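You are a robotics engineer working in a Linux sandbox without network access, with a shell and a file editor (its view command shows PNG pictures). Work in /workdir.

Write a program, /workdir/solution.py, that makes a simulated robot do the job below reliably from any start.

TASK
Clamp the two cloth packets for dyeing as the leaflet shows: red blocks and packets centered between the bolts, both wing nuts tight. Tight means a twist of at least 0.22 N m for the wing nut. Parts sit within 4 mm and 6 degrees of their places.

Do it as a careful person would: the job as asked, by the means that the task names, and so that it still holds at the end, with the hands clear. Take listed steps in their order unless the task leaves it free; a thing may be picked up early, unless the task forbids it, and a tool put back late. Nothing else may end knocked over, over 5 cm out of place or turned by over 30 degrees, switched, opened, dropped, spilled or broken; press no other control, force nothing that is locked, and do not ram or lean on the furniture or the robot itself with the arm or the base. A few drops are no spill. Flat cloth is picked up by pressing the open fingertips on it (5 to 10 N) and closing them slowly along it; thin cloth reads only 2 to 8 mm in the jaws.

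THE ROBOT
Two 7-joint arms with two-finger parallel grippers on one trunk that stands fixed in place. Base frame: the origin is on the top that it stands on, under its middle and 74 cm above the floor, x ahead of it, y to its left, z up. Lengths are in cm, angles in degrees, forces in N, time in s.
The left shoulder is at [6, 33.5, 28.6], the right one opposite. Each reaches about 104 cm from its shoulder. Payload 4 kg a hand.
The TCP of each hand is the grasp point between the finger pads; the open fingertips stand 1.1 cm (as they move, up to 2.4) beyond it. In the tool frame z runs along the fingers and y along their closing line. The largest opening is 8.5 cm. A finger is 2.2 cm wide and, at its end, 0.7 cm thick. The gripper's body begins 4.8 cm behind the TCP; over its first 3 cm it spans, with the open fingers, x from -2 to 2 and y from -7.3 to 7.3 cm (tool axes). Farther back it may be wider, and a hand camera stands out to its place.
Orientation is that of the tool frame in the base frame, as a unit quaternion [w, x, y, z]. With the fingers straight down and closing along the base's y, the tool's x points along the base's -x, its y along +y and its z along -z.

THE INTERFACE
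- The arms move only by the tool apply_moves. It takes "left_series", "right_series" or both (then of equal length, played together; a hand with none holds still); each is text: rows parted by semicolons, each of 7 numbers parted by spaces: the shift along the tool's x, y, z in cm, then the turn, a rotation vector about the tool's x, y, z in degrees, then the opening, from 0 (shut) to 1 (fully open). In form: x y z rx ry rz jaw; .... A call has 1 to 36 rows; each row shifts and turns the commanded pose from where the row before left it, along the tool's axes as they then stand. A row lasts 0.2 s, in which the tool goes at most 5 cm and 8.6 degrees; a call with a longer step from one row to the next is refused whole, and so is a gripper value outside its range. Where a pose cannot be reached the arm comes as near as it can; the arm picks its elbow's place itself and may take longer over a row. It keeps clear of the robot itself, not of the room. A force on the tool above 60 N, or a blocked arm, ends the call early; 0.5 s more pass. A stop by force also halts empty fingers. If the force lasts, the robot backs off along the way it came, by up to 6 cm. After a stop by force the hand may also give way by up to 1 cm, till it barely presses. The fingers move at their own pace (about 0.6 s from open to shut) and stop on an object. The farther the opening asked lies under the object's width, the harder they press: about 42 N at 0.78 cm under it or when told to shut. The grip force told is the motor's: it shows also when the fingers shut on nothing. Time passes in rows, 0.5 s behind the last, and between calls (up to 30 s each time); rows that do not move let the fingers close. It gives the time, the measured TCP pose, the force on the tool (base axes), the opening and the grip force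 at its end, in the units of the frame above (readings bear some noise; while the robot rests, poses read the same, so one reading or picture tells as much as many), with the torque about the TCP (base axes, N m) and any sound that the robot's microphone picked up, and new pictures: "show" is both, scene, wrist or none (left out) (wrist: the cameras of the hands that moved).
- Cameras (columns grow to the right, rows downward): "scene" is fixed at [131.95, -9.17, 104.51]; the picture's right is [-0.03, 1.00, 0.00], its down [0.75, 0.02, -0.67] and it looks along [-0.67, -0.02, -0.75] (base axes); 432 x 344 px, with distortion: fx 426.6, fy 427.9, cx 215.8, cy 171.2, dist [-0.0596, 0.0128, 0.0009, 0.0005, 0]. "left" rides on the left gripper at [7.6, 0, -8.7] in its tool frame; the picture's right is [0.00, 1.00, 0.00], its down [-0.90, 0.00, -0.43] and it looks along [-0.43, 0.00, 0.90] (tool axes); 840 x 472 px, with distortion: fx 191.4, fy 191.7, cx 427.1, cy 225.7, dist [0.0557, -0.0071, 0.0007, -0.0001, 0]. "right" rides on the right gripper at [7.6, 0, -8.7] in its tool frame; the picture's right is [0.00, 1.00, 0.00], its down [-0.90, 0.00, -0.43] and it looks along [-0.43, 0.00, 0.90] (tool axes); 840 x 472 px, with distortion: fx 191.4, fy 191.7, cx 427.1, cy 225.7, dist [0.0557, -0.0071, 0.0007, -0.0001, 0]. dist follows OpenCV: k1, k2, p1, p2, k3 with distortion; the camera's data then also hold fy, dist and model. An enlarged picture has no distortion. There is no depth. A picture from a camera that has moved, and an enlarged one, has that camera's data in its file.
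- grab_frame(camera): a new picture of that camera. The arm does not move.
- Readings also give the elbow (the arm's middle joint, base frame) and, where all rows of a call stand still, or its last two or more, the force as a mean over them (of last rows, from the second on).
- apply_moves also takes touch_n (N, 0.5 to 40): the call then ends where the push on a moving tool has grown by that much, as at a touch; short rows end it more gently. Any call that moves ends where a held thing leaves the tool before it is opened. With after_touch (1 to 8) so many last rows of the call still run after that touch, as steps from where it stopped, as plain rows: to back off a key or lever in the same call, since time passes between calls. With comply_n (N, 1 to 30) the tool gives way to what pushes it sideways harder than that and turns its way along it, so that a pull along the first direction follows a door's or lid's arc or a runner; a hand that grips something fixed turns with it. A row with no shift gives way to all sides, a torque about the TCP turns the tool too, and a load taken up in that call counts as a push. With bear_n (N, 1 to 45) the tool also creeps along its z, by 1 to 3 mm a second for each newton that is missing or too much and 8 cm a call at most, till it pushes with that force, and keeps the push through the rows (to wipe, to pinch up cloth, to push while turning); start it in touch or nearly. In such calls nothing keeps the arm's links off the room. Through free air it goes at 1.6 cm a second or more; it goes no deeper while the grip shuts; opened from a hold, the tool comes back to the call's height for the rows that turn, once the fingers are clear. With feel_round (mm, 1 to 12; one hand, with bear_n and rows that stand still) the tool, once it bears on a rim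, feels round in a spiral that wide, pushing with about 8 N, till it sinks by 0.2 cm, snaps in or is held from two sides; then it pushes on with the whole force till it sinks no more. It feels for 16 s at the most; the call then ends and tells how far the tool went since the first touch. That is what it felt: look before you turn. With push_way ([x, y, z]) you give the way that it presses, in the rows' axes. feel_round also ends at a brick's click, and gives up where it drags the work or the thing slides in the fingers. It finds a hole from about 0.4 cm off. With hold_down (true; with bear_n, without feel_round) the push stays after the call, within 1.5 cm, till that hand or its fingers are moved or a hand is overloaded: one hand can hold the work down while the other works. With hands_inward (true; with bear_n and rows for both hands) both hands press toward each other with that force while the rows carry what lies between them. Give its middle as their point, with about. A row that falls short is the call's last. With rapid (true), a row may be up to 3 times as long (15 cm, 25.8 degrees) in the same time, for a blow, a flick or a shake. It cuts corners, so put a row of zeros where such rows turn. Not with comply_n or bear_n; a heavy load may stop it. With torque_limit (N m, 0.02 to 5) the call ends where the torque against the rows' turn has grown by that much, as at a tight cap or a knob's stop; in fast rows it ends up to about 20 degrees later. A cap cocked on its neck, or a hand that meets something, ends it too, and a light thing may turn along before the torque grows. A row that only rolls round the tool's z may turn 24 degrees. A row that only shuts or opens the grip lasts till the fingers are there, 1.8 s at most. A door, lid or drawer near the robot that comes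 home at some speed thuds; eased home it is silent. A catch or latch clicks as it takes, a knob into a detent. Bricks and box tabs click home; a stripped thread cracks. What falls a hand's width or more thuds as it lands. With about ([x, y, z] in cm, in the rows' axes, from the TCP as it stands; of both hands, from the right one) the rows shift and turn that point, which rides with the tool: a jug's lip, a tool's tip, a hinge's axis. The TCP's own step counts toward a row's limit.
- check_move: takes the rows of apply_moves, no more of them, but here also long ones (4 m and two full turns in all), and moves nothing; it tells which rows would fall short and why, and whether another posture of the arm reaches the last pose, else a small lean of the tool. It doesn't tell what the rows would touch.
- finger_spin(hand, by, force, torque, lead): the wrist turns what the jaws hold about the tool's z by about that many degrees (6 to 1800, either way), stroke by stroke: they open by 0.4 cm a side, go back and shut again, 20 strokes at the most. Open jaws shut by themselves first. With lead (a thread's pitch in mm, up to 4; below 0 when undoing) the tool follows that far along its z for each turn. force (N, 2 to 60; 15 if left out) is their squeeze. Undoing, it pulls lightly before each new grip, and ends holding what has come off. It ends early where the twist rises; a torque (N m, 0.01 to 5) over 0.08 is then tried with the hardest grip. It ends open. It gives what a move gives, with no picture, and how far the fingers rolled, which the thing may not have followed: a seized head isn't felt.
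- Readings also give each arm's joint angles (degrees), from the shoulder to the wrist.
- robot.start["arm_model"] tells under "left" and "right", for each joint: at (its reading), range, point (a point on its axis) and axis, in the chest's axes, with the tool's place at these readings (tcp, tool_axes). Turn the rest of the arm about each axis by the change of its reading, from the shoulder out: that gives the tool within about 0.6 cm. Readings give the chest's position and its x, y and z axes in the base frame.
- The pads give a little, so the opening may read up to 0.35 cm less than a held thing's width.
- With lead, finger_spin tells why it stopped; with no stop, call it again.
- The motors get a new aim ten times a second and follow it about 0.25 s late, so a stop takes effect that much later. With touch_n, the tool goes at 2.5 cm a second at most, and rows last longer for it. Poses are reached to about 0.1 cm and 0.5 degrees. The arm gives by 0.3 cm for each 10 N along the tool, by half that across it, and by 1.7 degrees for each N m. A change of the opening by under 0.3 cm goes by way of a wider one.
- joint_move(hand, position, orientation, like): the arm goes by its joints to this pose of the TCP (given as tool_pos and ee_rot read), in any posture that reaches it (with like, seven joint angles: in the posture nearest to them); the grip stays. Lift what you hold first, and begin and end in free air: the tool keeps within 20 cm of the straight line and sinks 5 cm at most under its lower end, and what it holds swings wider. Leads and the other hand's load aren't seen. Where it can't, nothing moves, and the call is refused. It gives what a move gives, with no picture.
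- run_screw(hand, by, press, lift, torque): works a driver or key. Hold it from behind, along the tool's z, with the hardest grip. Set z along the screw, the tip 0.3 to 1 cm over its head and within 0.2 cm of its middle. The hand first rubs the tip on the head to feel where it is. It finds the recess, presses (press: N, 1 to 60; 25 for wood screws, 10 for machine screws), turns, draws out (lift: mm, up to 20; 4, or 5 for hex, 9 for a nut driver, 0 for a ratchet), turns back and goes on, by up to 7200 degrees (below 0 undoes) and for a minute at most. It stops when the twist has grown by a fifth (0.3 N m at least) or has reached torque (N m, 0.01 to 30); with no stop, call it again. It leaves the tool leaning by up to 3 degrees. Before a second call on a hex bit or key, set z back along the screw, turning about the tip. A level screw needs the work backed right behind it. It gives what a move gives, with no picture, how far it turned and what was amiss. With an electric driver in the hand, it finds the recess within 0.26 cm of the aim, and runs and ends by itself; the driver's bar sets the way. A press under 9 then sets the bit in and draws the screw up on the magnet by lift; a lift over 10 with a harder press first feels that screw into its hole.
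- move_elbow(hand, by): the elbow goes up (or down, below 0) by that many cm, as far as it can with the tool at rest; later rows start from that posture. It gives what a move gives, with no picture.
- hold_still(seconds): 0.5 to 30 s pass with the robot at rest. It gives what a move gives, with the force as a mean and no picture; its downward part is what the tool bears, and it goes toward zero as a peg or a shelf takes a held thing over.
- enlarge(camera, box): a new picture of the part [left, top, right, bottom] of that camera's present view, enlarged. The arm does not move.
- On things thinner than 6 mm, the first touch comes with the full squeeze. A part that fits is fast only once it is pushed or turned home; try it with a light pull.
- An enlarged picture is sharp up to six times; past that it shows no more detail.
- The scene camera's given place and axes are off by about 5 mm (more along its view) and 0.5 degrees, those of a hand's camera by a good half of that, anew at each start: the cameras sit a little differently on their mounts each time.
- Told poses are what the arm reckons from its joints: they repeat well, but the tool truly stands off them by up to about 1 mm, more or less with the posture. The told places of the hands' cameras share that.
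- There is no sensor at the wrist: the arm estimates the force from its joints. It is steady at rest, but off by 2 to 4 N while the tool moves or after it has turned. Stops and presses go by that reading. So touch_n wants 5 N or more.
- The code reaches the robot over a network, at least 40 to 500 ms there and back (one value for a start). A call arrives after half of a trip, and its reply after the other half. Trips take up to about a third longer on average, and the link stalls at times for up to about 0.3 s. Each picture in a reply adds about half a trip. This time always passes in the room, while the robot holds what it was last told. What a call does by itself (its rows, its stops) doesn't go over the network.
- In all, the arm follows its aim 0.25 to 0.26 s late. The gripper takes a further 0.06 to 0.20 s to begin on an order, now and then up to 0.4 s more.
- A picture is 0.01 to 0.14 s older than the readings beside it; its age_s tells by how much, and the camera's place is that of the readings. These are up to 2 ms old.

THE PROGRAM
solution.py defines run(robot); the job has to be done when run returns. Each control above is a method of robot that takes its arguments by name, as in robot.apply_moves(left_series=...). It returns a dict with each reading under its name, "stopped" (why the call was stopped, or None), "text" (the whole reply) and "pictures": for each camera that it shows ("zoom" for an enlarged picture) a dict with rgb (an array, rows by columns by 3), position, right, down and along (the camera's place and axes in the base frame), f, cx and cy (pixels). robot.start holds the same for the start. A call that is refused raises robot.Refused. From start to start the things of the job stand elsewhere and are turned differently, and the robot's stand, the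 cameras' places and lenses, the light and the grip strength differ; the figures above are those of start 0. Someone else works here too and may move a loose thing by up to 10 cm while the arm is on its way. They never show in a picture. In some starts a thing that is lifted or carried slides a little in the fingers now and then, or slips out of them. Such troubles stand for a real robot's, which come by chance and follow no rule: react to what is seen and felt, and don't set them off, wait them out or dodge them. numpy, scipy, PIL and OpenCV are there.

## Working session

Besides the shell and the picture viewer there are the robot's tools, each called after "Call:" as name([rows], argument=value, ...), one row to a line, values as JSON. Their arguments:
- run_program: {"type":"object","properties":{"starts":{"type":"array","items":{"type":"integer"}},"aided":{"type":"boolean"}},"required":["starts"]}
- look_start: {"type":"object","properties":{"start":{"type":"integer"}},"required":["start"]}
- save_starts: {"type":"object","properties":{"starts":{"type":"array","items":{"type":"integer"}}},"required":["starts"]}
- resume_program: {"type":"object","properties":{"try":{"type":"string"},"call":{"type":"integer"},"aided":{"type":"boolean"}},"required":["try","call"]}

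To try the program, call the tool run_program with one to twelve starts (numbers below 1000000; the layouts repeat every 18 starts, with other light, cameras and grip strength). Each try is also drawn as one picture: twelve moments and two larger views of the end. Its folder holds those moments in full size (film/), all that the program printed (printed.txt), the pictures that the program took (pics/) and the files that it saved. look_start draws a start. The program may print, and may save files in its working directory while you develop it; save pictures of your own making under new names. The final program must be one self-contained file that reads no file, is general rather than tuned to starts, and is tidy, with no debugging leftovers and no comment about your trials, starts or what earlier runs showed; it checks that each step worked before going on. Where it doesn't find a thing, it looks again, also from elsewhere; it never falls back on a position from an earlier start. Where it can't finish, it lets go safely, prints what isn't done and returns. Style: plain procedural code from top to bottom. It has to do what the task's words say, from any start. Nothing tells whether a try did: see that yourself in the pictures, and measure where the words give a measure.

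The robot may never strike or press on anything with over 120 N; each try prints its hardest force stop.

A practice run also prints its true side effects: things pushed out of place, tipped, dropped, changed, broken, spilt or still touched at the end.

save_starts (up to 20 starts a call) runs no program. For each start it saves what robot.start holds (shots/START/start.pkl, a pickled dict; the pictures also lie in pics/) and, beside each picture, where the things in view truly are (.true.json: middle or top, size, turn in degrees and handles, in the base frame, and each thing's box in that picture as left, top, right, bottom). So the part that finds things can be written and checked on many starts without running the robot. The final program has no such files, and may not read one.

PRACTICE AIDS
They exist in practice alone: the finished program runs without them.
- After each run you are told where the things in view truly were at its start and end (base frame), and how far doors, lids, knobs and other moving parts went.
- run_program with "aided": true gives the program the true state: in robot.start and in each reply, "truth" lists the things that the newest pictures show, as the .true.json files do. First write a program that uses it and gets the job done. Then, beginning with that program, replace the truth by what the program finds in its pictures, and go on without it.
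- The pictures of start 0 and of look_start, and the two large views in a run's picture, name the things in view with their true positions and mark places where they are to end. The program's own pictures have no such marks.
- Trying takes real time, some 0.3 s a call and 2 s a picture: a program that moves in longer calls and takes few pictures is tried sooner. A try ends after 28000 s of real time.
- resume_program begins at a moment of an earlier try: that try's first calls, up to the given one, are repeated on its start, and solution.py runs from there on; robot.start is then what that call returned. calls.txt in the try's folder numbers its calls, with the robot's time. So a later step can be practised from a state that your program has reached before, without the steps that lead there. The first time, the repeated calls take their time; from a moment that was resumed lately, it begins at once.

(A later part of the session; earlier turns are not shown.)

```bash
cd /workdir; ls -R runs | head -50; head -c 3000 runs/002_start5/printed.txt; cd runs/002_start5; python3 -c "
from PIL import Image
import numpy as np,glob
f=sorted(glob.glob('**/z?.png',recursive=True));print(f)
a=[np.array(Image.open(x)) for x in f]
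a.append(a[-1]*0)
a.append(a[-1]*0)
Image.fromarray(np.vstack([np.hstack([a[0],a[1],a[4]]),np.hstack([a[2],a[3],a[5]]),np.hstack([a[6],a[7],a[8]])])).save('/workdir/view/a.png')"
```

```text
runs:
002_start5

runs/002_start5:
calls.txt
film
film.png
pics
printed.txt
solution.py
z0.png
z1.png
z2.png
z3.png
z4.png
z5.png
z6.png

runs/002_start5/film:
00_0s.png
01_0s.png
02_0s.png
03_0s.png
04_0s.png
05_0s.png
06_1s.png
07_1s.png
08_1s.png
09_1s.png
10_1s.png
11_1s.png

runs/002_start5/pics:
000_left.json
000_left.png
000_right.json
000_right.png
000_scene.json
000_scene.png
001_zoom.json
001_zoom.png
002_zoom.json
002_zoom.png
003_zoom.json
003_zoom.png
004_zoom.json
004_zoom.png
005_zoom.json
005_zoom.png
006_zoom.json
[{'name': 'resist block', 'centre': [76.0, -21.6, 1.8], 'size': [4.6, 4.6, 1.3], 'yaw': 135.0, 'tilt': 0, 'foot_top_z': [1.1, 2.4]}, {'name': 'cloth packet', 'centre': [66.9, -38.8, 1.9], 'size': [10.4, 5.2, 1.6], 'yaw': 2.0, 'tilt': 0, 'foot_top_z': [1.1, 2.7]}, {'name': 'cloth packet', 'centre': [72.8, -30.4, 1.9], 'size': [10.4, 5.2, 1.6], 'yaw': 131.0, 'tilt': 0, 'foot_top_z': [1.1, 2.7]}, {'name': 'resist block', 'centre': [82.4, -27.2, 1.8], 'size': [4.6, 4.6, 1.3], 'yaw': 135.0, 'tilt': 0, 'foot_top_z': [1.1, 2.4]}, {'name': 'clamp bar', 'centre': [65.7, -11.1, 1.9], 'size': [20.4, 4.0, 1.6], 'yaw': 119.0, 'tilt': 0, 'foot_top_z': [1.1, 2.7]}, {'name': 'steel washer', 'centre': [48.4, 6.0, 2.0], 'size': [2.4, 2.4, 0.2], 'yaw': 135.0, 'tilt': 0, 'foot_top_z': [1.9, 2.1]}, {'name': 'steel washer', 'centre': [42.8, 0.4, 2.0], 'size': [2.4, 2.4, 0.2], 'yaw': 135.0, 'tilt': 0, 'foot_top_z': [1.9, 2.1]}, {'name': 'wing nut', 'centre': [42.7, 9.2, 2.2], 'size': [4.0, 1.6, 2.1], 'yaw': 84.0, 'tilt': 0, 'foot_top_z': [1.1, 3.2]}, {'name': 'wing nut', 'centre':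 [37.1, 6.0, 2.2], 'size': [4.0, 1.6, 2.1], 'yaw': 175.0, 'tilt': 0, 'foot_top_z': [1.1, 3.2]}, {'name': 'clamp leaflet', 'centre': [41.3, -41.6, 13.3], 'size': [42.0, 19.3, 26.5], 'yaw': 131.0, 'tilt': 0, 'foot_top_z': [0.0, 26.5]}, {'name': 'clamp base', 'centre': [54.1, -16.6, 6.4], 'size': [22.0, 9.0, 10.7], 'yaw': 135.0, 'tilt': 0, 'foot_top_z': [1.1, 11.8]}, {'name': 'project board', 'centre': [56.9, -13.8, 1.0], 'size': [86.0, 33.0, 1.9], 'yaw': 135.0, 'tilt': 0, 'foot_top_z': [0.0, 1.9]}]
3.04 times; it has an f, cx and cy of its own
{'position': array([119.01, -16.97,  80.23]), 'right': array([0.0448, 0.999 , 0.    ]), 'down': array([ 0.7631, -0.0342, -0.6454]), 'along': array([-0.6448,  0.0289, -0.7638]), 'f': 1231.4, 'cx': 684.5, 'cy': 407.7, 'age_s': 0.038, 'rgb': (343, 432, 3)}
3.08 times; it has an f, cx and cy of its own
{'position': array([119.01, -16.97,  80.23]), 'right': array([0.0448, 0.999 , 0.    ]), 'down': array([ 0.7631, -0.0342, -0.6454]), 'along': array([-0.6448,  0.0289, -0.7638]), 'f': 1246.9, 'cx': 436.5, 'cy': 407.9, 'age_s': 0.027, 'rgb': (343, 432, 3)}
3.07 times; it has an f, cx and cy of its own
{'position': array([119.01, -16.97,  80.23]), 'right': array([0.0448, 0.999 , 0.    ]), 'down': array([ 0.7631, -0.0342, -0.6454]), 'along': array([-0.6448,  0.0289, -0.7638]), 'f': 1244.1, 'cx': 691.6, 'cy': 191.1, 'age_s': 0.04, 'rgb': (343, 432, 3)}
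3.10 times; it has an f, cx and cy of its own
{'position': array([119.01, -16.97,  80.23]), 'right': array([0.0448, 0.999 , 0.    ]), 'down': array([ 0.7631, -0.0342, -0.6454]), 'along': array([-0.6448,  0.0289, -0.7638]), 'f': 1257.2, 'cx': 437.4, 'cy': 222.2, 'age_s': 0.033, 'rgb': (343, 432, 3)}
1.68 times; it has an f, cx and cy of its own
{'position': array([119.01, -16.97,  80.23]), 'right': array([0.0448, 0.999 , 0.    ]), 'down': array([ 0.7631, -0.0342, -0.6454]), 'along': array([-0.6448,  0.0289, -0.7638]), 'f['z0.png', 'z1.png', 'z2.png', 'z3.png', 'z4.png', 'z5.png', 'z6.png']
```

View /workdir/view/a.png

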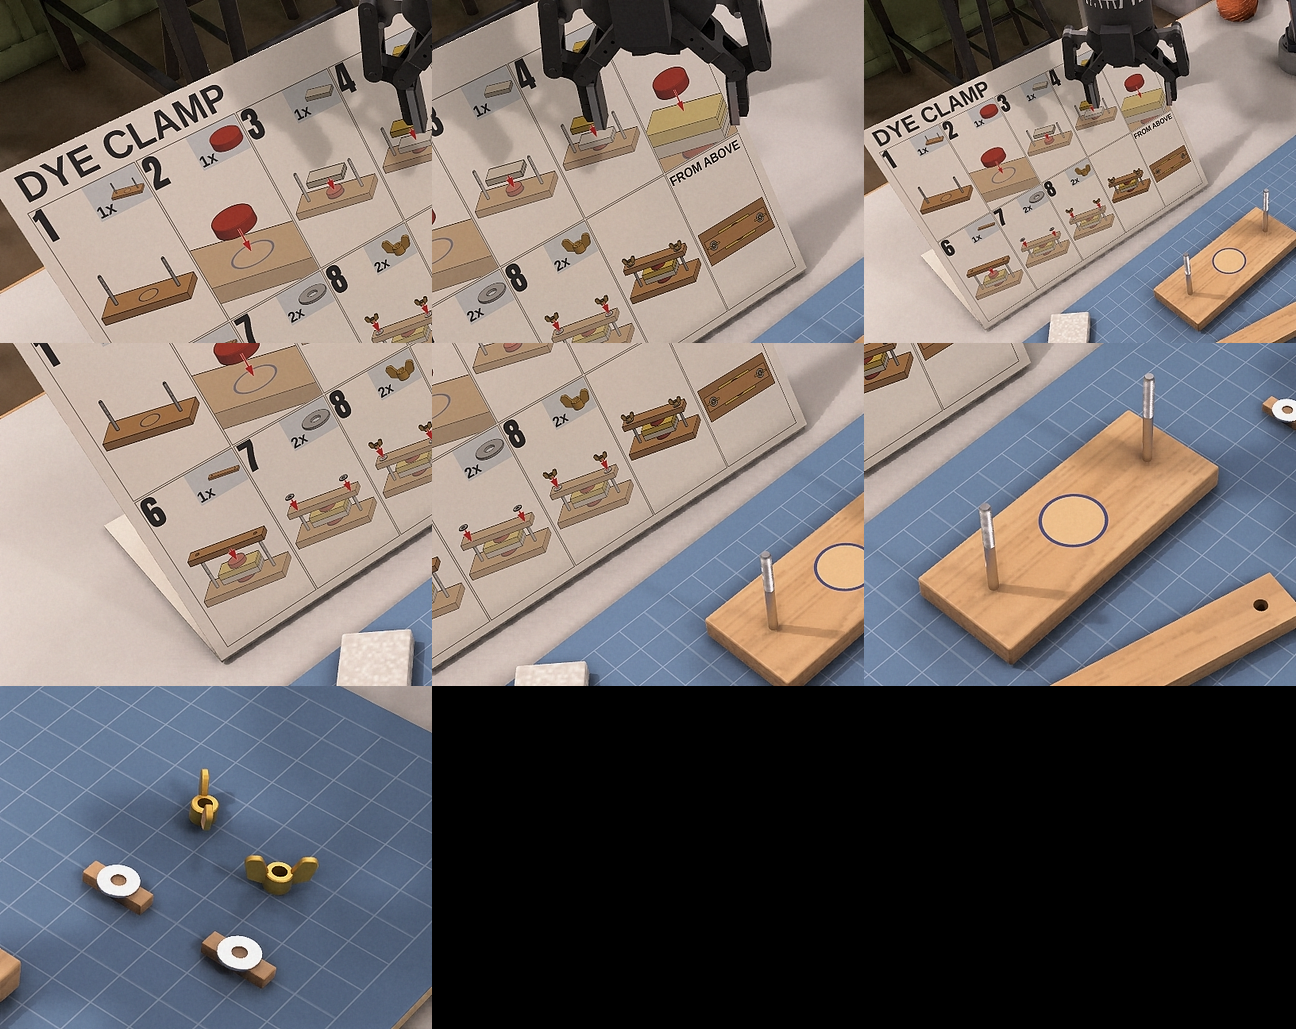

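```bash
cd /workdir; cat > solution.py <<'E'
import numpy as np, pickle
from scipy.spatial.transform import Rotation as Rot
from PIL import Image
def proj(p,P):
    d=np.asarray(P)-p['position']; z=d@p['along']
    return np.array([p['cx']+p['f']*(d@p['right'])/z,p['cy']+p['f']*(d@p['down'])/z])
def run(robot):
    T={t['name']:t for t in robot.start['truth']}
    L=T['clamp leaflet']; s=robot.start['pictures']['scene']
    r=robot.apply_moves(left_series=';'.join(['0 0 -4 0 0 0 1']*4),right_series=';'.join(['0 0 -4 0 0 0 1']*4))
    print(r['text'])
    c=proj(s,L['centre'])
    b=[max(0,c[0]-90),max(0,c[1]-75),min(432,c[0]+90),min(344,c[1]+75)]
    r=robot.enlarge(camera='scene',box=[int(x) for x in b])
    Image.fromarray(r['pictures']['zoom']['rgb']).save('leaf.png')
E
```

```text
(no output)
```

Call:
run_program(starts=[0,1,3,7,9,10,12,13,16,34,41,118], aided=true)

```text
start 0: the program ran to its end; ended at 2 s after 2 calls; force stops 0; side effects: none; picture: runs/003_start0/film.png
truly, at the start (base frame, cm): resist block middle [38.5, -23.0, 1.8], turned 45.0 degrees; cloth packet middle [23.7, -13.8, 1.9], turned 48.0 degrees; cloth packet middle [30.5, -20.9, 1.9], turned -136.0 degrees; resist block middle [32.9, -29.4, 1.8], turned 45.0 degrees; clamp bar middle [57.4, -10.9, 1.9], turned 46.0 degrees; steel washer middle [66.1, 4.6, 2.0], turned 45.0 degrees; steel washer middle [60.5, 10.2, 2.0], turned 45.0 degrees; wing nut middle [71.8, 10.2, 2.2], turned 65.0 degrees; wing nut middle [66.1, 14.5, 2.2], turned -179.0 degrees; clamp leaflet middle [24.6, 17.9, 13.3], turned 42.0 degrees; clamp base middle [43.5, -1.1, 6.4], turned 45.0 degrees; project board middle [46.3, -3.9, 1.0], turned 45.0 degrees
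truly, at the end (base frame, cm): resist block middle [38.5, -23.0, 1.8], turned 45.0 degrees; cloth packet middle [23.7, -13.8, 1.9], turned 48.0 degrees; cloth packet middle [30.5, -20.9, 1.9], turned -136.0 degrees; resist block middle [32.9, -29.4, 1.8], turned 45.0 degrees; clamp bar middle [57.4, -10.9, 1.9], turned 46.0 degrees; steel washer middle [66.1, 4.6, 2.0], turned 45.0 degrees; steel washer middle [60.5, 10.2, 2.0], turned 45.0 degrees; wing nut middle [71.8, 10.2, 2.2], turned 65.0 degrees; wing nut middle [66.1, 14.5, 2.2], turned -179.0 degrees; clamp leaflet middle [24.6, 17.9, 13.3], turned 42.0 degrees; clamp base middle [43.5, -1.1, 6.4], turned 45.0 degrees
t: 1.5
left_tool_pos: [43.88, 13.6, 43.81]
left_ee_rot: [0.0, 0.001, 1.0, 0.0]
left_force: [0.0, -0.3, -2.0]
left_wrist_torque: [0.04, 0.01, 0.14]
left_grip_width: 8.53
left_gripper_force: 0.0
left_joint angles: [2.1, 20.1, -40.7, 62.4, 13.2, 101.7, 141.8]
left_elbow: [20.1, 33.2, 68.22]
right_tool_pos: [46.43, -28.3, 50.64]
right_ee_rot: [0.002, 0.001, 1.0, 0.002]
right_force: [-0.9, -0.6, -2.7]
right_wrist_torque: [-0.1, -0.09, -0.1]
right_grip_width: 8.53
right_gripper_force: 0.1
right_joint angles: [-24.7, 25.8, -66.5, 48.6, 26.7, 117.5, 153.5]
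right_elbow: [21.8, -41.3, 66.7]
left joints allow a turn about the tool's z of: [60.0, -330.0]
right joints allow a turn about the tool's z of: [350.0, -20.0]
chest position: [0.02, 0.0, 28.59]
chest axes: [[1.0, 0.0, 0.0], [0.0, 1.0, 0.0], [0.0, 0.0, 1.0]]

start 1: the program ran to its end; ended at 2 s after 2 calls; force stops 0; side effects: none; picture: runs/003_start1/film.png
truly, at the start (base frame, cm): resist block middle [42.1, -19.5, 1.8], turned 45.0 degrees; cloth packet middle [27.2, -10.3, 1.9], turned 48.0 degrees; cloth packet middle [33.2, -16.3, 1.9], turned 41.0 degrees; resist block middle [36.4, -25.8, 1.8], turned 45.0 degrees; clamp bar middle [57.5, -11.3, 1.9], turned -122.0 degrees; steel washer middle [69.7, 8.1, 2.0], turned 45.0 degrees; steel washer middle [64.0, 13.8, 2.0], turned 45.0 degrees; wing nut middle [75.3, 13.8, 2.2], turned 65.0 degrees; wing nut middle [69.7, 19.4, 2.2], turned 85.0 degrees; clamp leaflet middle [22.8, 17.7, 13.3], turned 37.0 degrees; clamp base middle [47.0, 2.5, 6.4], turned 45.0 degrees; project board middle [49.9, -0.4, 1.0], turned 45.0 degrees
truly, at the end (base frame, cm): resist block middle [42.1, -19.5, 1.8], turned 45.0 degrees; cloth packet middle [27.2, -10.3, 1.9], turned 48.0 degrees; cloth packet middle [33.2, -16.3, 1.9], turned 41.0 degrees; resist block middle [36.4, -25.8, 1.8], turned 45.0 degrees; clamp bar middle [57.5, -11.3, 1.9], turned -122.0 degrees; steel washer middle [69.7, 8.1, 2.0], turned 45.0 degrees; steel washer middle [64.0, 13.8, 2.0], turned 45.0 degrees; wing nut middle [75.3, 13.8, 2.2], turned 65.0 degrees; wing nut middle [69.7, 19.4, 2.2], turned 85.0 degrees
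t: 1.4
left_tool_pos: [41.52, 19.74, 49.93]
left_ee_rot: [0.001, 0.0, 1.0, -0.001]
left_force: [1.0, 0.6, -0.5]
left_wrist_torque: [-0.06, 0.0, 0.06]
left_grip_width: 8.51
left_gripper_force: 0.1
left_joint angles: [-3.5, 14.4, -36.1, 56.9, 9.0, 111.1, 151.6]
left_elbow: [16.0, 34.31, 69.4]
right_tool_pos: [43.31, -15.39, 47.39]
right_ee_rot: [0.002, 0.001, 1.0, 0.001]
right_force: [0.1, 0.6, 0.1]
right_wrist_torque: [-0.23, 0.0, 0.07]
right_grip_width: 8.51
right_gripper_force: 0.0
right_joint angles: [2.4, 18.6, -37.6, 56.8, 11.8, 107.7, 145.0]
right_elbow: [19.09, -33.11, 68.6]
left joints allow a turn about the tool's z of: [30.0, -340.0]
right joints allow a turn about the tool's z of: [340.0, -50.0]
chest position: [0.01, 0.0, 28.56]
chest axes: [[1.0, 0.0, 0.0], [0.0, 1.0, 0.0], [0.0, 0.0, 1.0]]

start 3: the program ran to its end; ended at 2 s after 2 calls; force stops 0; side effects: none; picture: runs/003_start3/film.png
truly, at the start (base frame, cm): resist block middle [59.2, -27.2, 1.8], turned 105.0 degrees; cloth packet middle [41.5, -33.0, 1.9], turned 93.0 degrees; cloth packet middle [50.0, -33.0, 1.9], turned 86.0 degrees; resist block middle [59.0, -37.5, 1.8], turned 90.0 degrees; clamp bar middle [58.4, -4.8, 1.9], turned -80.0 degrees; steel washer middle [58.5, 10.0, 2.0], turned 90.0 degrees; steel washer middle [50.5, 10.0, 2.0], turned 90.0 degrees; wing nut middle [58.8, 16.3, 2.2], turned -139.0 degrees; wing nut middle [50.5, 18.0, 2.2], turned 130.0 degrees; clamp leaflet middle [18.7, 1.2, 13.3], turned 89.0 degrees; clamp base middle [46.5, -10.0, 6.4], turned 90.0 degrees; project board middle [50.5, -10.0, 1.0], turned 90.0 degrees
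truly, at the end (base frame, cm): resist block middle [59.2, -27.2, 1.8], turned 105.0 degrees; cloth packet middle [41.5, -33.0, 1.9], turned 93.0 degrees; cloth packet middle [50.0, -33.0, 1.9], turned 86.0 degrees; resist block middle [59.0, -37.5, 1.8], turned 90.0 degrees; clamp bar middle [58.4, -4.8, 1.9], turned -80.0 degrees; steel washer middle [58.5, 10.0, 2.0], turned 90.0 degrees; steel washer middle [50.5, 10.0, 2.0], turned 90.0 degrees; wing nut middle [58.8, 16.3, 2.2], turned -139.0 degrees; wing nut middle [50.5, 18.0, 2.2], turned 130.0 degrees
t: 1.5
left_tool_pos: [44.62, 10.81, 46.61]
left_ee_rot: [0.001, -0.001, 1.0, -0.001]
left_force: [-0.8, 0.5, -1.5]
left_wrist_torque: [-0.11, -0.09, -0.06]
left_grip_width: 8.51
left_gripper_force: 0.1
left_joint angles: [12.1, 23.1, -33.7, 51.4, 13.3, 108.5, 140.6]
left_elbow: [22.0, 30.21, 67.38]
right_tool_pos: [45.14, -30.22, 48.54]
right_ee_rot: [0.001, 0.0, 1.0, 0.003]
right_force: [-2.8, -0.4, -2.6]
right_wrist_torque: [0.24, -0.5, -0.22]
right_grip_width: 8.51
right_gripper_force: 0.0
right_joint angles: [-36.3, 29.3, -84.4, 57.2, 32.5, 115.4, 148.1]
right_elbow: [21.52, -45.72, 65.6]
left joints allow a turn about the tool's z of: [40.0, -340.0]
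right joints allow a turn about the tool's z of: [350.0, -30.0]
chest position: [-0.01, -0.01, 28.57]
chest axes: [[1.0, 0.0, 0.0], [0.0, 1.0, 0.0], [0.0, 0.0, 1.0]]

start 7: the program ran to its end; ended at 3 s after 2 calls; force stops 0; side effects: none; picture: runs/003_start7/film.png
truly, at the start (base frame, cm): resist block middle [63.5, -24.0, 1.8], turned 90.0 degrees; cloth packet middle [46.5, -28.0, 1.9], turned 93.0 degrees; cloth packet middle [55.0, -28.0, 1.9], turned 86.0 degrees; resist block middle [64.9, -31.3, 1.8], turned -72.0 degrees; clamp bar middle [60.6, -4.2, 1.9], turned -88.0 degrees; steel washer middle [63.5, 15.0, 2.0], turned 90.0 degrees; steel washer middle [55.5, 15.0, 2.0], turned 90.0 degrees; wing nut middle [62.7, 22.2, 2.2], turned 78.0 degrees; wing nut middle [56.7, 21.5, 2.2], turned 38.0 degrees; clamp leaflet middle [22.9, 1.5, 13.3], turned 85.0 degrees; clamp base middle [51.5, -5.0, 6.4], turned 90.0 degrees; project board middle [55.5, -5.0, 1.0], turned 90.0 degrees
truly, at the end (base frame, cm): resist block middle [63.5, -24.0, 1.8], turned 90.0 degrees; cloth packet middle [46.5, -28.0, 1.9], turned 93.0 degrees; cloth packet middle [55.0, -28.0, 1.9], turned 86.0 degrees; resist block middle [64.9, -31.3, 1.8], turned -72.0 degrees; clamp bar middle [60.6, -4.2, 1.9], turned -88.0 degrees; steel washer middle [63.5, 15.0, 2.0], turned 90.0 degrees; steel washer middle [55.5, 15.0, 2.0], turned 90.0 degrees; wing nut middle [62.7, 22.2, 2.2], turned 78.0 degrees; wing nut middle [56.7, 21.5, 2.2], turned 38.0 degrees
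t: 1.6
left_tool_pos: [44.02, 13.29, 46.91]
left_ee_rot: [0.0, -0.001, 1.0, -0.001]
left_force: [1.1, 2.1, 0.1]
left_wrist_torque: [-0.33, 0.19, -0.02]
left_grip_width: 8.53
left_gripper_force: 0.1
left_joint angles: [11.4, 19.6, -27.4, 54.7, 9.3, 107.4, 145.3]
left_elbow: [19.7, 30.92, 68.31]
right_tool_pos: [40.43, -21.86, 50.96]
right_ee_rot: [0.001, -0.001, 1.0, 0.002]
right_force: [-0.1, 0.4, -0.6]
right_wrist_torque: [-0.01, -0.14, -0.09]
right_grip_width: 8.53
right_gripper_force: 0.1
right_joint angles: [-24.4, 20.0, -72.0, 56.9, 21.0, 115.0, 142.8]
right_elbow: [18.19, -39.61, 68.32]
left joints allow a turn about the tool's z of: [30.0, -340.0]
right joints allow a turn about the tool's z of: [330.0, -40.0]
chest position: [-0.01, 0.02, 28.57]
chest axes: [[1.0, 0.0, -0.0001], [0.0, 1.0, 0.0], [0.0001, 0.0, 1.0]]

start 9: the program ran to its end; ended at 2 s after 2 calls; force stops 0; side effects: none; picture: runs/003_start9/film.png
truly, at the start (base frame, cm): resist block middle [41.1, -20.6, 1.8], turned 45.0 degrees; cloth packet middle [27.2, -10.3, 1.9], turned 48.0 degrees; cloth packet middle [33.2, -16.3, 1.9], turned 41.0 degrees; resist block middle [36.4, -25.8, 1.8], turned 45.0 degrees; clamp bar middle [77.9, 8.6, 1.9], turned -133.0 degrees; steel washer middle [69.7, 8.1, 2.0], turned 45.0 degrees; steel washer middle [64.0, 13.8, 2.0], turned 45.0 degrees; wing nut middle [75.3, 13.8, 2.2], turned 65.0 degrees; wing nut middle [68.9, 17.7, 2.2], turned -154.0 degrees; clamp base middle [47.0, 2.5, 6.4], turned 45.0 degrees; clamp leaflet middle [24.1, 14.6, 13.3], turned 47.0 degrees; project board middle [49.9, -0.4, 1.0], turned 45.0 degrees
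truly, at the end (base frame, cm): resist block middle [41.1, -20.6, 1.8], turned 45.0 degrees; cloth packet middle [27.2, -10.3, 1.9], turned 48.0 degrees; cloth packet middle [33.2, -16.3, 1.9], turned 41.0 degrees; resist block middle [36.4, -25.8, 1.8], turned 45.0 degrees; clamp bar middle [77.9, 8.6, 1.9], turned -133.0 degrees; steel washer middle [69.7, 8.1, 2.0], turned 45.0 degrees; steel washer middle [64.0, 13.8, 2.0], turned 45.0 degrees; wing nut middle [75.3, 13.8, 2.2], turned 65.0 degrees; wing nut middle [68.9, 17.7, 2.2], turned -154.0 degrees
t: 1.6
left_tool_pos: [47.79, 25.84, 45.93]
left_ee_rot: [0.001, 0.0, 1.0, -0.001]
left_force: [-0.9, -0.8, 0.9]
left_wrist_torque: [0.15, -0.31, -0.05]
left_grip_width: 8.51
left_gripper_force: 0.2
left_joint angles: [-20.2, 23.3, -53.9, 57.7, 19.5, 106.9, 154.5]
left_elbow: [20.9, 39.31, 67.39]
right_tool_pos: [42.97, -16.27, 45.98]
right_ee_rot: [0.001, 0.001, 1.0, 0.0]
right_force: [-0.8, -1.9, 0.2]
right_wrist_torque: [0.44, 0.02, 0.09]
right_grip_width: 8.51
right_gripper_force: 0.1
right_joint angles: [-4.6, 18.7, -46.1, 61.3, 13.8, 105.0, 143.6]
right_elbow: [18.91, -34.81, 68.6]
left joints allow a turn about the tool's z of: [40.0, -350.0]
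right joints allow a turn about the tool's z of: [330.0, -50.0]
chest position: [0.0, 0.01, 28.57]
chest axes: [[1.0, 0.0, 0.0], [0.0, 1.0, 0.0], [0.0, 0.0, 1.0]]

start 10: the program ran to its end; ended at 2 s after 2 calls; force stops 0; side effects: none; picture: runs/003_start10/film.png
truly, at the start (base frame, cm): resist block middle [63.5, -24.0, 1.8], turned 90.0 degrees; cloth packet middle [45.4, -27.3, 1.9], turned -75.0 degrees; cloth packet middle [55.0, -28.0, 1.9], turned 86.0 degrees; resist block middle [64.0, -32.5, 1.8], turned 90.0 degrees; clamp bar middle [71.2, -6.5, 1.9], turned -94.0 degrees; steel washer middle [63.5, 15.0, 2.0], turned 90.0 degrees; steel washer middle [55.5, 15.0, 2.0], turned 90.0 degrees; wing nut middle [63.5, 23.0, 2.2], turned 110.0 degrees; wing nut middle [55.5, 23.0, 2.2], turned 130.0 degrees; clamp leaflet middle [25.3, 1.8, 13.3], turned 94.0 degrees; clamp base middle [51.5, -5.0, 6.4], turned 90.0 degrees; project board middle [55.5, -5.0, 1.0], turned 90.0 degrees
truly, at the end (base frame, cm): resist block middle [63.5, -24.0, 1.8], turned 90.0 degrees; cloth packet middle [45.4, -27.3, 1.9], turned -75.0 degrees; cloth packet middle [55.0, -28.0, 1.9], turned 86.0 degrees; resist block middle [64.0, -32.5, 1.8], turned 90.0 degrees; clamp bar middle [71.2, -6.5, 1.9], turned -94.0 degrees; steel washer middle [63.5, 15.0, 2.0], turned 90.0 degrees; steel washer middle [55.5, 15.0, 2.0], turned 90.0 degrees; wing nut middle [63.5, 23.0, 2.2], turned 110.0 degrees; wing nut middle [55.5, 23.0, 2.2], turned 130.0 degrees; clamp leaflet middle [25.3, 1.8, 13.3], turned 94.0 degrees
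t: 1.5
left_tool_pos: [44.47, 11.83, 43.89]
left_ee_rot: [0.002, -0.001, 1.0, -0.001]
left_force: [-0.3, -1.2, -1.4]
left_wrist_torque: [0.19, -0.11, 0.0]
left_grip_width: 8.51
left_gripper_force: 0.1
left_joint angles: [6.6, 21.7, -38.0, 59.6, 13.5, 102.4, 140.3]
left_elbow: [21.2, 31.9, 67.81]
right_tool_pos: [40.7, -21.35, 50.09]
right_ee_rot: [0.001, -0.001, 1.0, 0.001]
right_force: [0.5, 0.0, 0.0]
right_wrist_torque: [0.15, -0.02, -0.05]
right_grip_width: 8.51
right_gripper_force: 0.0
right_joint angles: [-24.0, 20.2, -71.6, 58.4, 20.9, 113.4, 142.2]
right_elbow: [18.29, -39.62, 68.29]
left joints allow a turn about the tool's z of: [40.0, -330.0]
right joints allow a turn about the tool's z of: [330.0, -40.0]
chest position: [0.01, -0.01, 28.59]
chest axes: [[1.0, 0.0, 0.0], [0.0, 1.0, 0.0], [0.0, 0.0, 1.0]]

start 12: the program ran to its end; ended at 3 s after 2 calls; force stops 0; side effects: none; picture: runs/003_start12/film.png
truly, at the start (base frame, cm): resist block middle [42.1, -19.5, 1.8], turned 45.0 degrees; cloth packet middle [27.2, -10.3, 1.9], turned 48.0 degrees; cloth packet middle [33.2, -16.3, 1.9], turned 41.0 degrees; resist block middle [36.4, -25.8, 1.8], turned 45.0 degrees; clamp bar middle [57.8, -10.2, 1.9], turned -122.0 degrees; steel washer middle [69.7, 8.1, 2.0], turned 45.0 degrees; steel washer middle [64.0, 13.8, 2.0], turned 45.0 degrees; wing nut middle [75.3, 13.8, 2.2], turned 65.0 degrees; wing nut middle [69.7, 19.4, 2.2], turned 85.0 degrees; clamp leaflet middle [27.3, 22.2, 13.3], turned 46.0 degrees; clamp base middle [47.0, 2.5, 6.4], turned 45.0 degrees; project board middle [49.9, -0.4, 1.0], turned 45.0 degrees
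truly, at the end (base frame, cm): resist block middle [42.1, -19.5, 1.8], turned 45.0 degrees; cloth packet middle [27.2, -10.3, 1.9], turned 48.0 degrees; cloth packet middle [33.2, -16.3, 1.9], turned 41.0 degrees; resist block middle [36.4, -25.8, 1.8], turned 45.0 degrees; clamp bar middle [57.8, -10.2, 1.9], turned -122.0 degrees; steel washer middle [69.7, 8.1, 2.0], turned 45.0 degrees; steel washer middle [64.0, 13.8, 2.0], turned 45.0 degrees; wing nut middle [75.3, 13.8, 2.2], turned 65.0 degrees; wing nut middle [69.7, 19.4, 2.2], turned 85.0 degrees; clamp leaflet middle [27.3, 22.2, 13.3], turned 46.0 degrees
t: 2.3
left_tool_pos: [41.41, 20.0, 44.89]
left_ee_rot: [0.0, 0.0, 1.0, 0.0]
left_force: [0.1, -1.4, -1.0]
left_wrist_torque: [0.39, 0.29, -0.21]
left_grip_width: 8.51
left_gripper_force: 0.1
left_joint angles: [-10.5, 12.8, -41.4, 69.2, 8.6, 101.0, 151.5]
left_elbow: [14.6, 35.29, 69.7]
right_tool_pos: [47.22, -26.97, 51.1]
right_ee_rot: [0.001, 0.001, 1.0, 0.001]
right_force: [-0.3, 0.8, -0.3]
right_wrist_torque: [-0.06, -0.02, -0.12]
right_grip_width: 8.51
right_gripper_force: 0.1
right_joint angles: [-15.6, 23.9, -50.5, 45.0, 20.6, 117.5, 157.5]
right_elbow: [21.8, -38.21, 67.29]
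left joints allow a turn about the tool's z of: [60.0, -330.0]
right joints allow a turn about the tool's z of: [350.0, -20.0]
chest position: [0.0, -0.01, 28.59]
chest axes: [[1.0, 0.0, 0.0], [0.0, 1.0, 0.0], [0.0, 0.0, 1.0]]

start 13: the program ran to its end; ended at 2 s after 2 calls; force stops 0; side effects: none; picture: runs/003_start13/film.png
truly, at the start (base frame, cm): resist block middle [42.1, -19.5, 1.8], turned 45.0 degrees; cloth packet middle [27.2, -10.3, 1.9], turned 48.0 degrees; cloth packet middle [33.2, -16.3, 1.9], turned 41.0 degrees; resist block middle [35.8, -27.2, 1.8], turned -11.0 degrees; clamp bar middle [55.3, -12.5, 1.9], turned 22.0 degrees; steel washer middle [69.7, 8.1, 2.0], turned 45.0 degrees; steel washer middle [64.0, 13.8, 2.0], turned 45.0 degrees; wing nut middle [76.0, 14.5, 2.2], turned -100.0 degrees; wing nut middle [69.7, 19.4, 2.2], turned 85.0 degrees; clamp leaflet middle [27.7, 19.1, 13.3], turned 46.0 degrees; clamp base middle [47.0, 2.5, 6.4], turned 45.0 degrees; project board middle [49.9, -0.4, 1.0], turned 45.0 degrees
truly, at the end (base frame, cm): resist block middle [42.1, -19.5, 1.8], turned 45.0 degrees; cloth packet middle [27.2, -10.3, 1.9], turned 48.0 degrees; cloth packet middle [33.2, -16.3, 1.9], turned 41.0 degrees; resist block middle [35.8, -27.2, 1.8], turned -11.0 degrees; clamp bar middle [55.3, -12.5, 1.9], turned 22.0 degrees; steel washer middle [69.7, 8.1, 2.0], turned 45.0 degrees; steel washer middle [64.0, 13.8, 2.0], turned 45.0 degrees; wing nut middle [76.0, 14.5, 2.2], turned -100.0 degrees; wing nut middle [69.7, 19.4, 2.2], turned 85.0 degrees; clamp leaflet middle [27.7, 19.1, 13.3], turned 46.0 degrees
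t: 1.4
left_tool_pos: [42.27, 18.0, 49.46]
left_ee_rot: [0.002, -0.001, 1.0, 0.0]
left_force: [0.1, 0.3, -0.9]
left_wrist_torque: [-0.08, -0.04, -0.03]
left_grip_width: 8.51
left_gripper_force: 0.1
left_joint angles: [4.7, 15.1, -27.4, 55.8, 7.4, 110.4, 151.2]
left_elbow: [16.71, 32.72, 69.3]
right_tool_pos: [48.89, -23.85, 46.74]
right_ee_rot: [0.001, 0.001, 1.0, 0.002]
right_force: [-1.4, 0.2, 0.0]
right_wrist_torque: [-0.13, -0.1, 0.14]
right_grip_width: 8.51
right_gripper_force: 0.0
right_joint angles: [-17.5, 28.4, -62.9, 52.2, 26.9, 111.4, 148.2]
right_elbow: [24.3, -39.71, 65.91]
left joints allow a turn about the tool's z of: [30.0, -340.0]
right joints allow a turn about the tool's z of: [350.0, -30.0]
chest position: [-0.0, 0.01, 28.58]
chest axes: [[1.0, 0.0, 0.0], [0.0, 1.0, 0.0], [0.0, 0.0, 1.0]]

start 16: the program ran to its end; ended at 2 s after 2 calls; force stops 0; side effects: none; picture: runs/003_start16/film.png
truly, at the start (base frame, cm): resist block middle [76.0, -21.6, 1.8], turned 135.0 degrees; cloth packet middle [66.8, -36.4, 1.9], turned 138.0 degrees; cloth packet middle [72.8, -30.4, 1.9], turned 131.0 degrees; resist block middle [82.4, -27.2, 1.8], turned 135.0 degrees; clamp bar middle [61.9, -4.7, 1.9], turned -56.0 degrees; steel washer middle [48.4, 6.0, 2.0], turned 135.0 degrees; steel washer middle [42.8, 0.4, 2.0], turned 135.0 degrees; wing nut middle [42.8, 11.7, 2.2], turned 155.0 degrees; wing nut middle [37.1, 6.0, 2.2], turned 175.0 degrees; clamp leaflet middle [41.3, -43.0, 13.3], turned 132.0 degrees; clamp base middle [54.1, -16.6, 6.4], turned 135.0 degrees; project board middle [56.9, -13.8, 1.0], turned 135.0 degrees
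truly, at the end (base frame, cm): resist block middle [76.0, -21.6, 1.8], turned 135.0 degrees; cloth packet middle [66.8, -36.4, 1.9], turned 138.0 degrees; cloth packet middle [72.8, -30.4, 1.9], turned 131.0 degrees; resist block middle [82.4, -27.2, 1.8], turned 135.0 degrees; clamp bar middle [61.9, -4.7, 1.9], turned -56.0 degrees; steel washer middle [48.4, 6.0, 2.0], turned 135.0 degrees; steel washer middle [42.8, 0.4, 2.0], turned 135.0 degrees; wing nut middle [42.8, 11.7, 2.2], turned 155.0 degrees; wing nut middle [37.1, 6.0, 2.2], turned 175.0 degrees; clamp leaflet middle [41.3, -43.0, 13.3], turned 132.0 degrees
t: 1.6
left_tool_pos: [53.55, 8.88, 43.84]
left_ee_rot: [0.001, -0.001, 1.0, -0.003]
left_force: [-0.8, -0.8, -0.4]
left_wrist_torque: [0.14, -0.17, 0.15]
left_grip_width: 8.51
left_gripper_force: 0.1
left_joint angles: [17.7, 37.1, -29.9, 32.5, 18.9, 112.8, 145.2]
left_elbow: [30.12, 26.01, 62.3]
right_tool_pos: [42.34, -34.12, 46.5]
right_ee_rot: [0.001, 0.0, 1.0, 0.001]
right_force: [-0.2, -1.9, -1.3]
right_wrist_torque: [0.15, 0.12, -0.13]
right_grip_width: 8.51
right_gripper_force: 0.1
right_joint angles: [-51.1, 31.0, -97.0, 67.5, 33.6, 112.6, 147.3]
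right_elbow: [18.29, -50.19, 64.99]
left joints allow a turn about the tool's z of: [30.0, -340.0]
right joints allow a turn about the tool's z of: [350.0, -30.0]
chest position: [0.02, 0.0, 28.59]
chest axes: [[1.0, 0.0, 0.0], [0.0, 1.0, 0.0], [0.0, 0.0, 1.0]]

start 34: the program ran to its end; ended at 2 s after 2 calls; force stops 0; side effects: none; picture: runs/003_start34/film.png
truly, at the start (base frame, cm): resist block middle [76.0, -21.6, 1.8], turned 135.0 degrees; cloth packet middle [66.8, -36.4, 1.9], turned 138.0 degrees; cloth packet middle [72.8, -30.4, 1.9], turned 131.0 degrees; resist block middle [82.4, -27.2, 1.8], turned 135.0 degrees; clamp bar middle [61.9, -4.7, 1.9], turned -56.0 degrees; steel washer middle [48.4, 6.0, 2.0], turned 135.0 degrees; steel washer middle [42.8, 0.4, 2.0], turned 135.0 degrees; wing nut middle [42.8, 11.7, 2.2], turned 155.0 degrees; wing nut middle [37.1, 6.0, 2.2], turned 175.0 degrees; clamp leaflet middle [41.3, -43.0, 13.3], turned 132.0 degrees; clamp base middle [54.1, -16.6, 6.4], turned 135.0 degrees; project board middle [56.9, -13.8, 1.0], turned 135.0 degrees
truly, at the end (base frame, cm): resist block middle [76.0, -21.6, 1.8], turned 135.0 degrees; cloth packet middle [66.8, -36.4, 1.9], turned 138.0 degrees; cloth packet middle [72.8, -30.4, 1.9], turned 131.0 degrees; resist block middle [82.4, -27.2, 1.8], turned 135.0 degrees; clamp bar middle [61.9, -4.7, 1.9], turned -56.0 degrees; steel washer middle [48.4, 6.0, 2.0], turned 135.0 degrees; steel washer middle [42.8, 0.4, 2.0], turned 135.0 degrees; wing nut middle [42.8, 11.7, 2.2], turned 155.0 degrees; wing nut middle [37.1, 6.0, 2.2], turned 175.0 degrees
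t: 1.4
left_tool_pos: [44.01, 13.19, 46.83]
left_ee_rot: [0.001, 0.001, 1.0, -0.002]
left_force: [-0.6, -1.3, -2.2]
left_wrist_torque: [0.16, -0.28, -0.01]
left_grip_width: 8.52
left_gripper_force: 0.1
left_joint angles: [7.1, 20.7, -35.8, 54.7, 12.5, 107.6, 142.9]
left_elbow: [20.5, 31.89, 68.09]
right_tool_pos: [39.99, -22.74, 52.12]
right_ee_rot: [0.002, 0.0, 1.0, 0.002]
right_force: [0.0, 0.7, -0.2]
right_wrist_torque: [-0.2, 0.04, -0.05]
right_grip_width: 8.52
right_gripper_force: 0.0
right_joint angles: [-24.6, 18.6, -69.4, 55.0, 19.5, 116.7, 145.3]
right_elbow: [17.31, -39.21, 68.69]
left joints allow a turn about the tool's z of: [40.0, -340.0]
right joints allow a turn about the tool's z of: [340.0, -30.0]
chest position: [0.0, -0.01, 28.58]
chest axes: [[1.0, 0.0, 0.0], [0.0, 1.0, 0.0], [0.0, 0.0, 1.0]]

start 41: the program ran to its end; ended at 2 s after 2 calls; force stops 0; side effects: none; picture: runs/003_start41/film.png
truly, at the start (base frame, cm): resist block middle [76.0, -21.6, 1.8], turned 135.0 degrees; cloth packet middle [66.9, -38.8, 1.9], turned 2.0 degrees; cloth packet middle [72.8, -30.4, 1.9], turned 131.0 degrees; resist block middle [82.4, -27.2, 1.8], turned 135.0 degrees; clamp bar middle [65.7, -11.1, 1.9], turned 119.0 degrees; steel washer middle [48.4, 6.0, 2.0], turned 135.0 degrees; steel washer middle [42.8, 0.4, 2.0], turned 135.0 degrees; wing nut middle [42.7, 9.2, 2.2], turned 84.0 degrees; wing nut middle [37.1, 6.0, 2.2], turned 175.0 degrees; clamp leaflet middle [41.3, -41.6, 13.3], turned 131.0 degrees; clamp base middle [54.1, -16.6, 6.4], turned 135.0 degrees; project board middle [56.9, -13.8, 1.0], turned 135.0 degrees; yellow t-shirt middle [4.0, 14.0, 3.2], its own corners (two of the hem, then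 the upper outer ends) [[9.2, 19.9, 0.1], [4.8, 14.2, 0.1], [-6.5, 17.4, 0.1], [13.3, 12.4, 0.1]], the middle of its top edge [-3.5, 9.6, 0.5], 20% lying open
truly, at the end (base frame, cm): resist block middle [76.0, -21.6, 1.8], turned 135.0 degrees; cloth packet middle [66.9, -38.8, 1.9], turned 2.0 degrees; cloth packet middle [72.8, -30.4, 1.9], turned 131.0 degrees; resist block middle [82.4, -27.2, 1.8], turned 135.0 degrees; clamp bar middle [65.7, -11.1, 1.9], turned 119.0 degrees; steel washer middle [48.4, 6.0, 2.0], turned 135.0 degrees; steel washer middle [42.8, 0.4, 2.0], turned 135.0 degrees; wing nut middle [42.7, 9.2, 2.2], turned 84.0 degrees; wing nut middle [37.1, 6.0, 2.2], turned 175.0 degrees; clamp leaflet middle [41.3, -41.6, 13.3], turned 131.0 degrees
t: 1.4
left_tool_pos: [36.51, 9.07, 49.64]
left_ee_rot: [0.001, 0.0, 1.0, -0.001]
left_force: [0.8, -1.3, -0.6]
left_wrist_torque: [0.23, 0.21, 0.05]
left_grip_width: 8.51
left_gripper_force: 0.0
left_joint angles: [25.1, 13.7, -19.3, 56.4, 4.8, 110.4, 137.8]
left_elbow: [15.1, 29.4, 69.49]
right_tool_pos: [38.12, -25.67, 50.03]
right_ee_rot: [0.0, -0.001, 1.0, 0.001]
right_force: [-1.2, 0.2, 0.7]
right_wrist_torque: [-0.17, -0.03, 0.13]
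right_grip_width: 8.51
right_gripper_force: 0.0
right_joint angles: [130.2, -24.4, 76.9, 67.7, 26.5, 115.5, 137.7]
right_elbow: [17.7, -45.19, 67.09]
left joints allow a turn about the tool's z of: [40.0, -320.0]
right joints allow a turn about the tool's z of: [340.0, -40.0]
chest position: [0.02, -0.02, 28.57]
chest axes: [[1.0, 0.0, 0.0], [0.0, 1.0, 0.0], [0.0, 0.0, 1.0]]

start 118: the program ran to its end; ended at 3 s after 2 calls; force stops 0; side effects: none; picture: runs/003_start118/film.png
truly, at the start (base frame, cm): resist block middle [63.5, -24.0, 1.8], turned 90.0 degrees; cloth packet middle [45.4, -27.3, 1.9], turned -75.0 degrees; cloth packet middle [55.0, -28.0, 1.9], turned 86.0 degrees; resist block middle [64.0, -32.5, 1.8], turned 90.0 degrees; clamp bar middle [71.2, -6.5, 1.9], turned -94.0 degrees; steel washer middle [63.5, 15.0, 2.0], turned 90.0 degrees; steel washer middle [55.5, 15.0, 2.0], turned 90.0 degrees; wing nut middle [63.5, 23.0, 2.2], turned 110.0 degrees; wing nut middle [55.5, 23.0, 2.2], turned 130.0 degrees; clamp base middle [51.5, -5.0, 6.4], turned 90.0 degrees; clamp leaflet middle [25.3, 1.8, 13.3], turned 94.0 degrees; project board middle [55.5, -5.0, 1.0], turned 90.0 degrees; yellow t-shirt middle [37.7, 52.1, 3.2], its own corners (two of the hem, then the upper outer ends) [[45.6, 52.6, 0.1], [38.4, 51.7, 0.1], [32.7, 61.9, 0.1], [43.2, 44.4, 0.1]], the middle of its top edge [29.3, 54.3, 0.5], 20% lying open
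truly, at the end (base frame, cm): resist block middle [63.5, -24.0, 1.8], turned 90.0 degrees; cloth packet middle [45.4, -27.3, 1.9], turned -75.0 degrees; cloth packet middle [55.0, -28.0, 1.9], turned 86.0 degrees; resist block middle [64.0, -32.5, 1.8], turned 90.0 degrees; clamp bar middle [71.2, -6.5, 1.9], turned -94.0 degrees; steel washer middle [63.5, 15.0, 2.0], turned 90.0 degrees; steel washer middle [55.5, 15.0, 2.0], turned 90.0 degrees; wing nut middle [63.5, 23.0, 2.2], turned 110.0 degrees; wing nut middle [55.5, 23.0, 2.2], turned 130.0 degrees
t: 2.8
left_tool_pos: [49.95, 21.39, 41.79]
left_ee_rot: [0.0, -0.001, 1.0, 0.001]
left_force: [-0.5, 0.5, -0.1]
left_wrist_torque: [0.09, -0.1, -0.11]
left_grip_width: 8.53
left_gripper_force: 0.2
left_joint angles: [-12.7, 26.9, -51.6, 60.4, 21.3, 101.4, 148.6]
left_elbow: [24.0, 37.91, 66.29]
right_tool_pos: [46.57, -27.97, 51.77]
right_ee_rot: [-0.002, -0.001, 1.0, 0.001]
right_force: [-0.4, -0.9, 1.0]
right_wrist_torque: [0.1, 0.16, -0.03]
right_grip_width: 8.53
right_gripper_force: 0.1
right_joint angles: [-11.3, 20.9, -36.0, 44.6, 13.5, 117.7, 163.6]
right_elbow: [20.2, -36.5, 68.0]
left joints allow a turn about the tool's z of: [50.0, -350.0]
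right joints allow a turn about the tool's z of: [350.0, -10.0]
chest position: [0.01, 0.01, 28.58]
chest axes: [[1.0, 0.0, 0.0], [0.0, 1.0, 0.0], [0.0, 0.0, 1.0]]
```

```bash
cd /workdir; cat > mont.py <<'E'
import sys,glob,numpy as np
from PIL import Image,ImageDraw
def mont(files,cols,out='/workdir/view/a.png',scale=1,label=True):
    a=[Image.open(f).convert('RGB') if isinstance(f,str) else Image.fromarray(f) for f in files]
    a=[i.resize((int(i.width*scale),int(i.height*scale)),Image.LANCZOS) if scale!=1 else i for i in a]
    w=max(i.width for i in a);h=max(i.height for i in a);rows=-(-len(a)//cols)
    M=Image.new('RGB',(w*cols,h*rows));D=ImageDraw.Draw(M)
    for k,i in enumerate(a):
        M.paste(i,(k%cols*w,k//cols*h))
        if label and isinstance(files[k],str): D.text((k%cols*w+2,k//cols*h+2),files[k].replace('runs/','')[-40:],fill=(255,255,0))
    M.save(out)
if __name__=='__main__':
    mont(sys.argv[3:],int(sys.argv[1]),scale=float(sys.argv[2]))
E
python3 mont.py 4 1 runs/003_*/leaf.png
```

```text
(no output)
```

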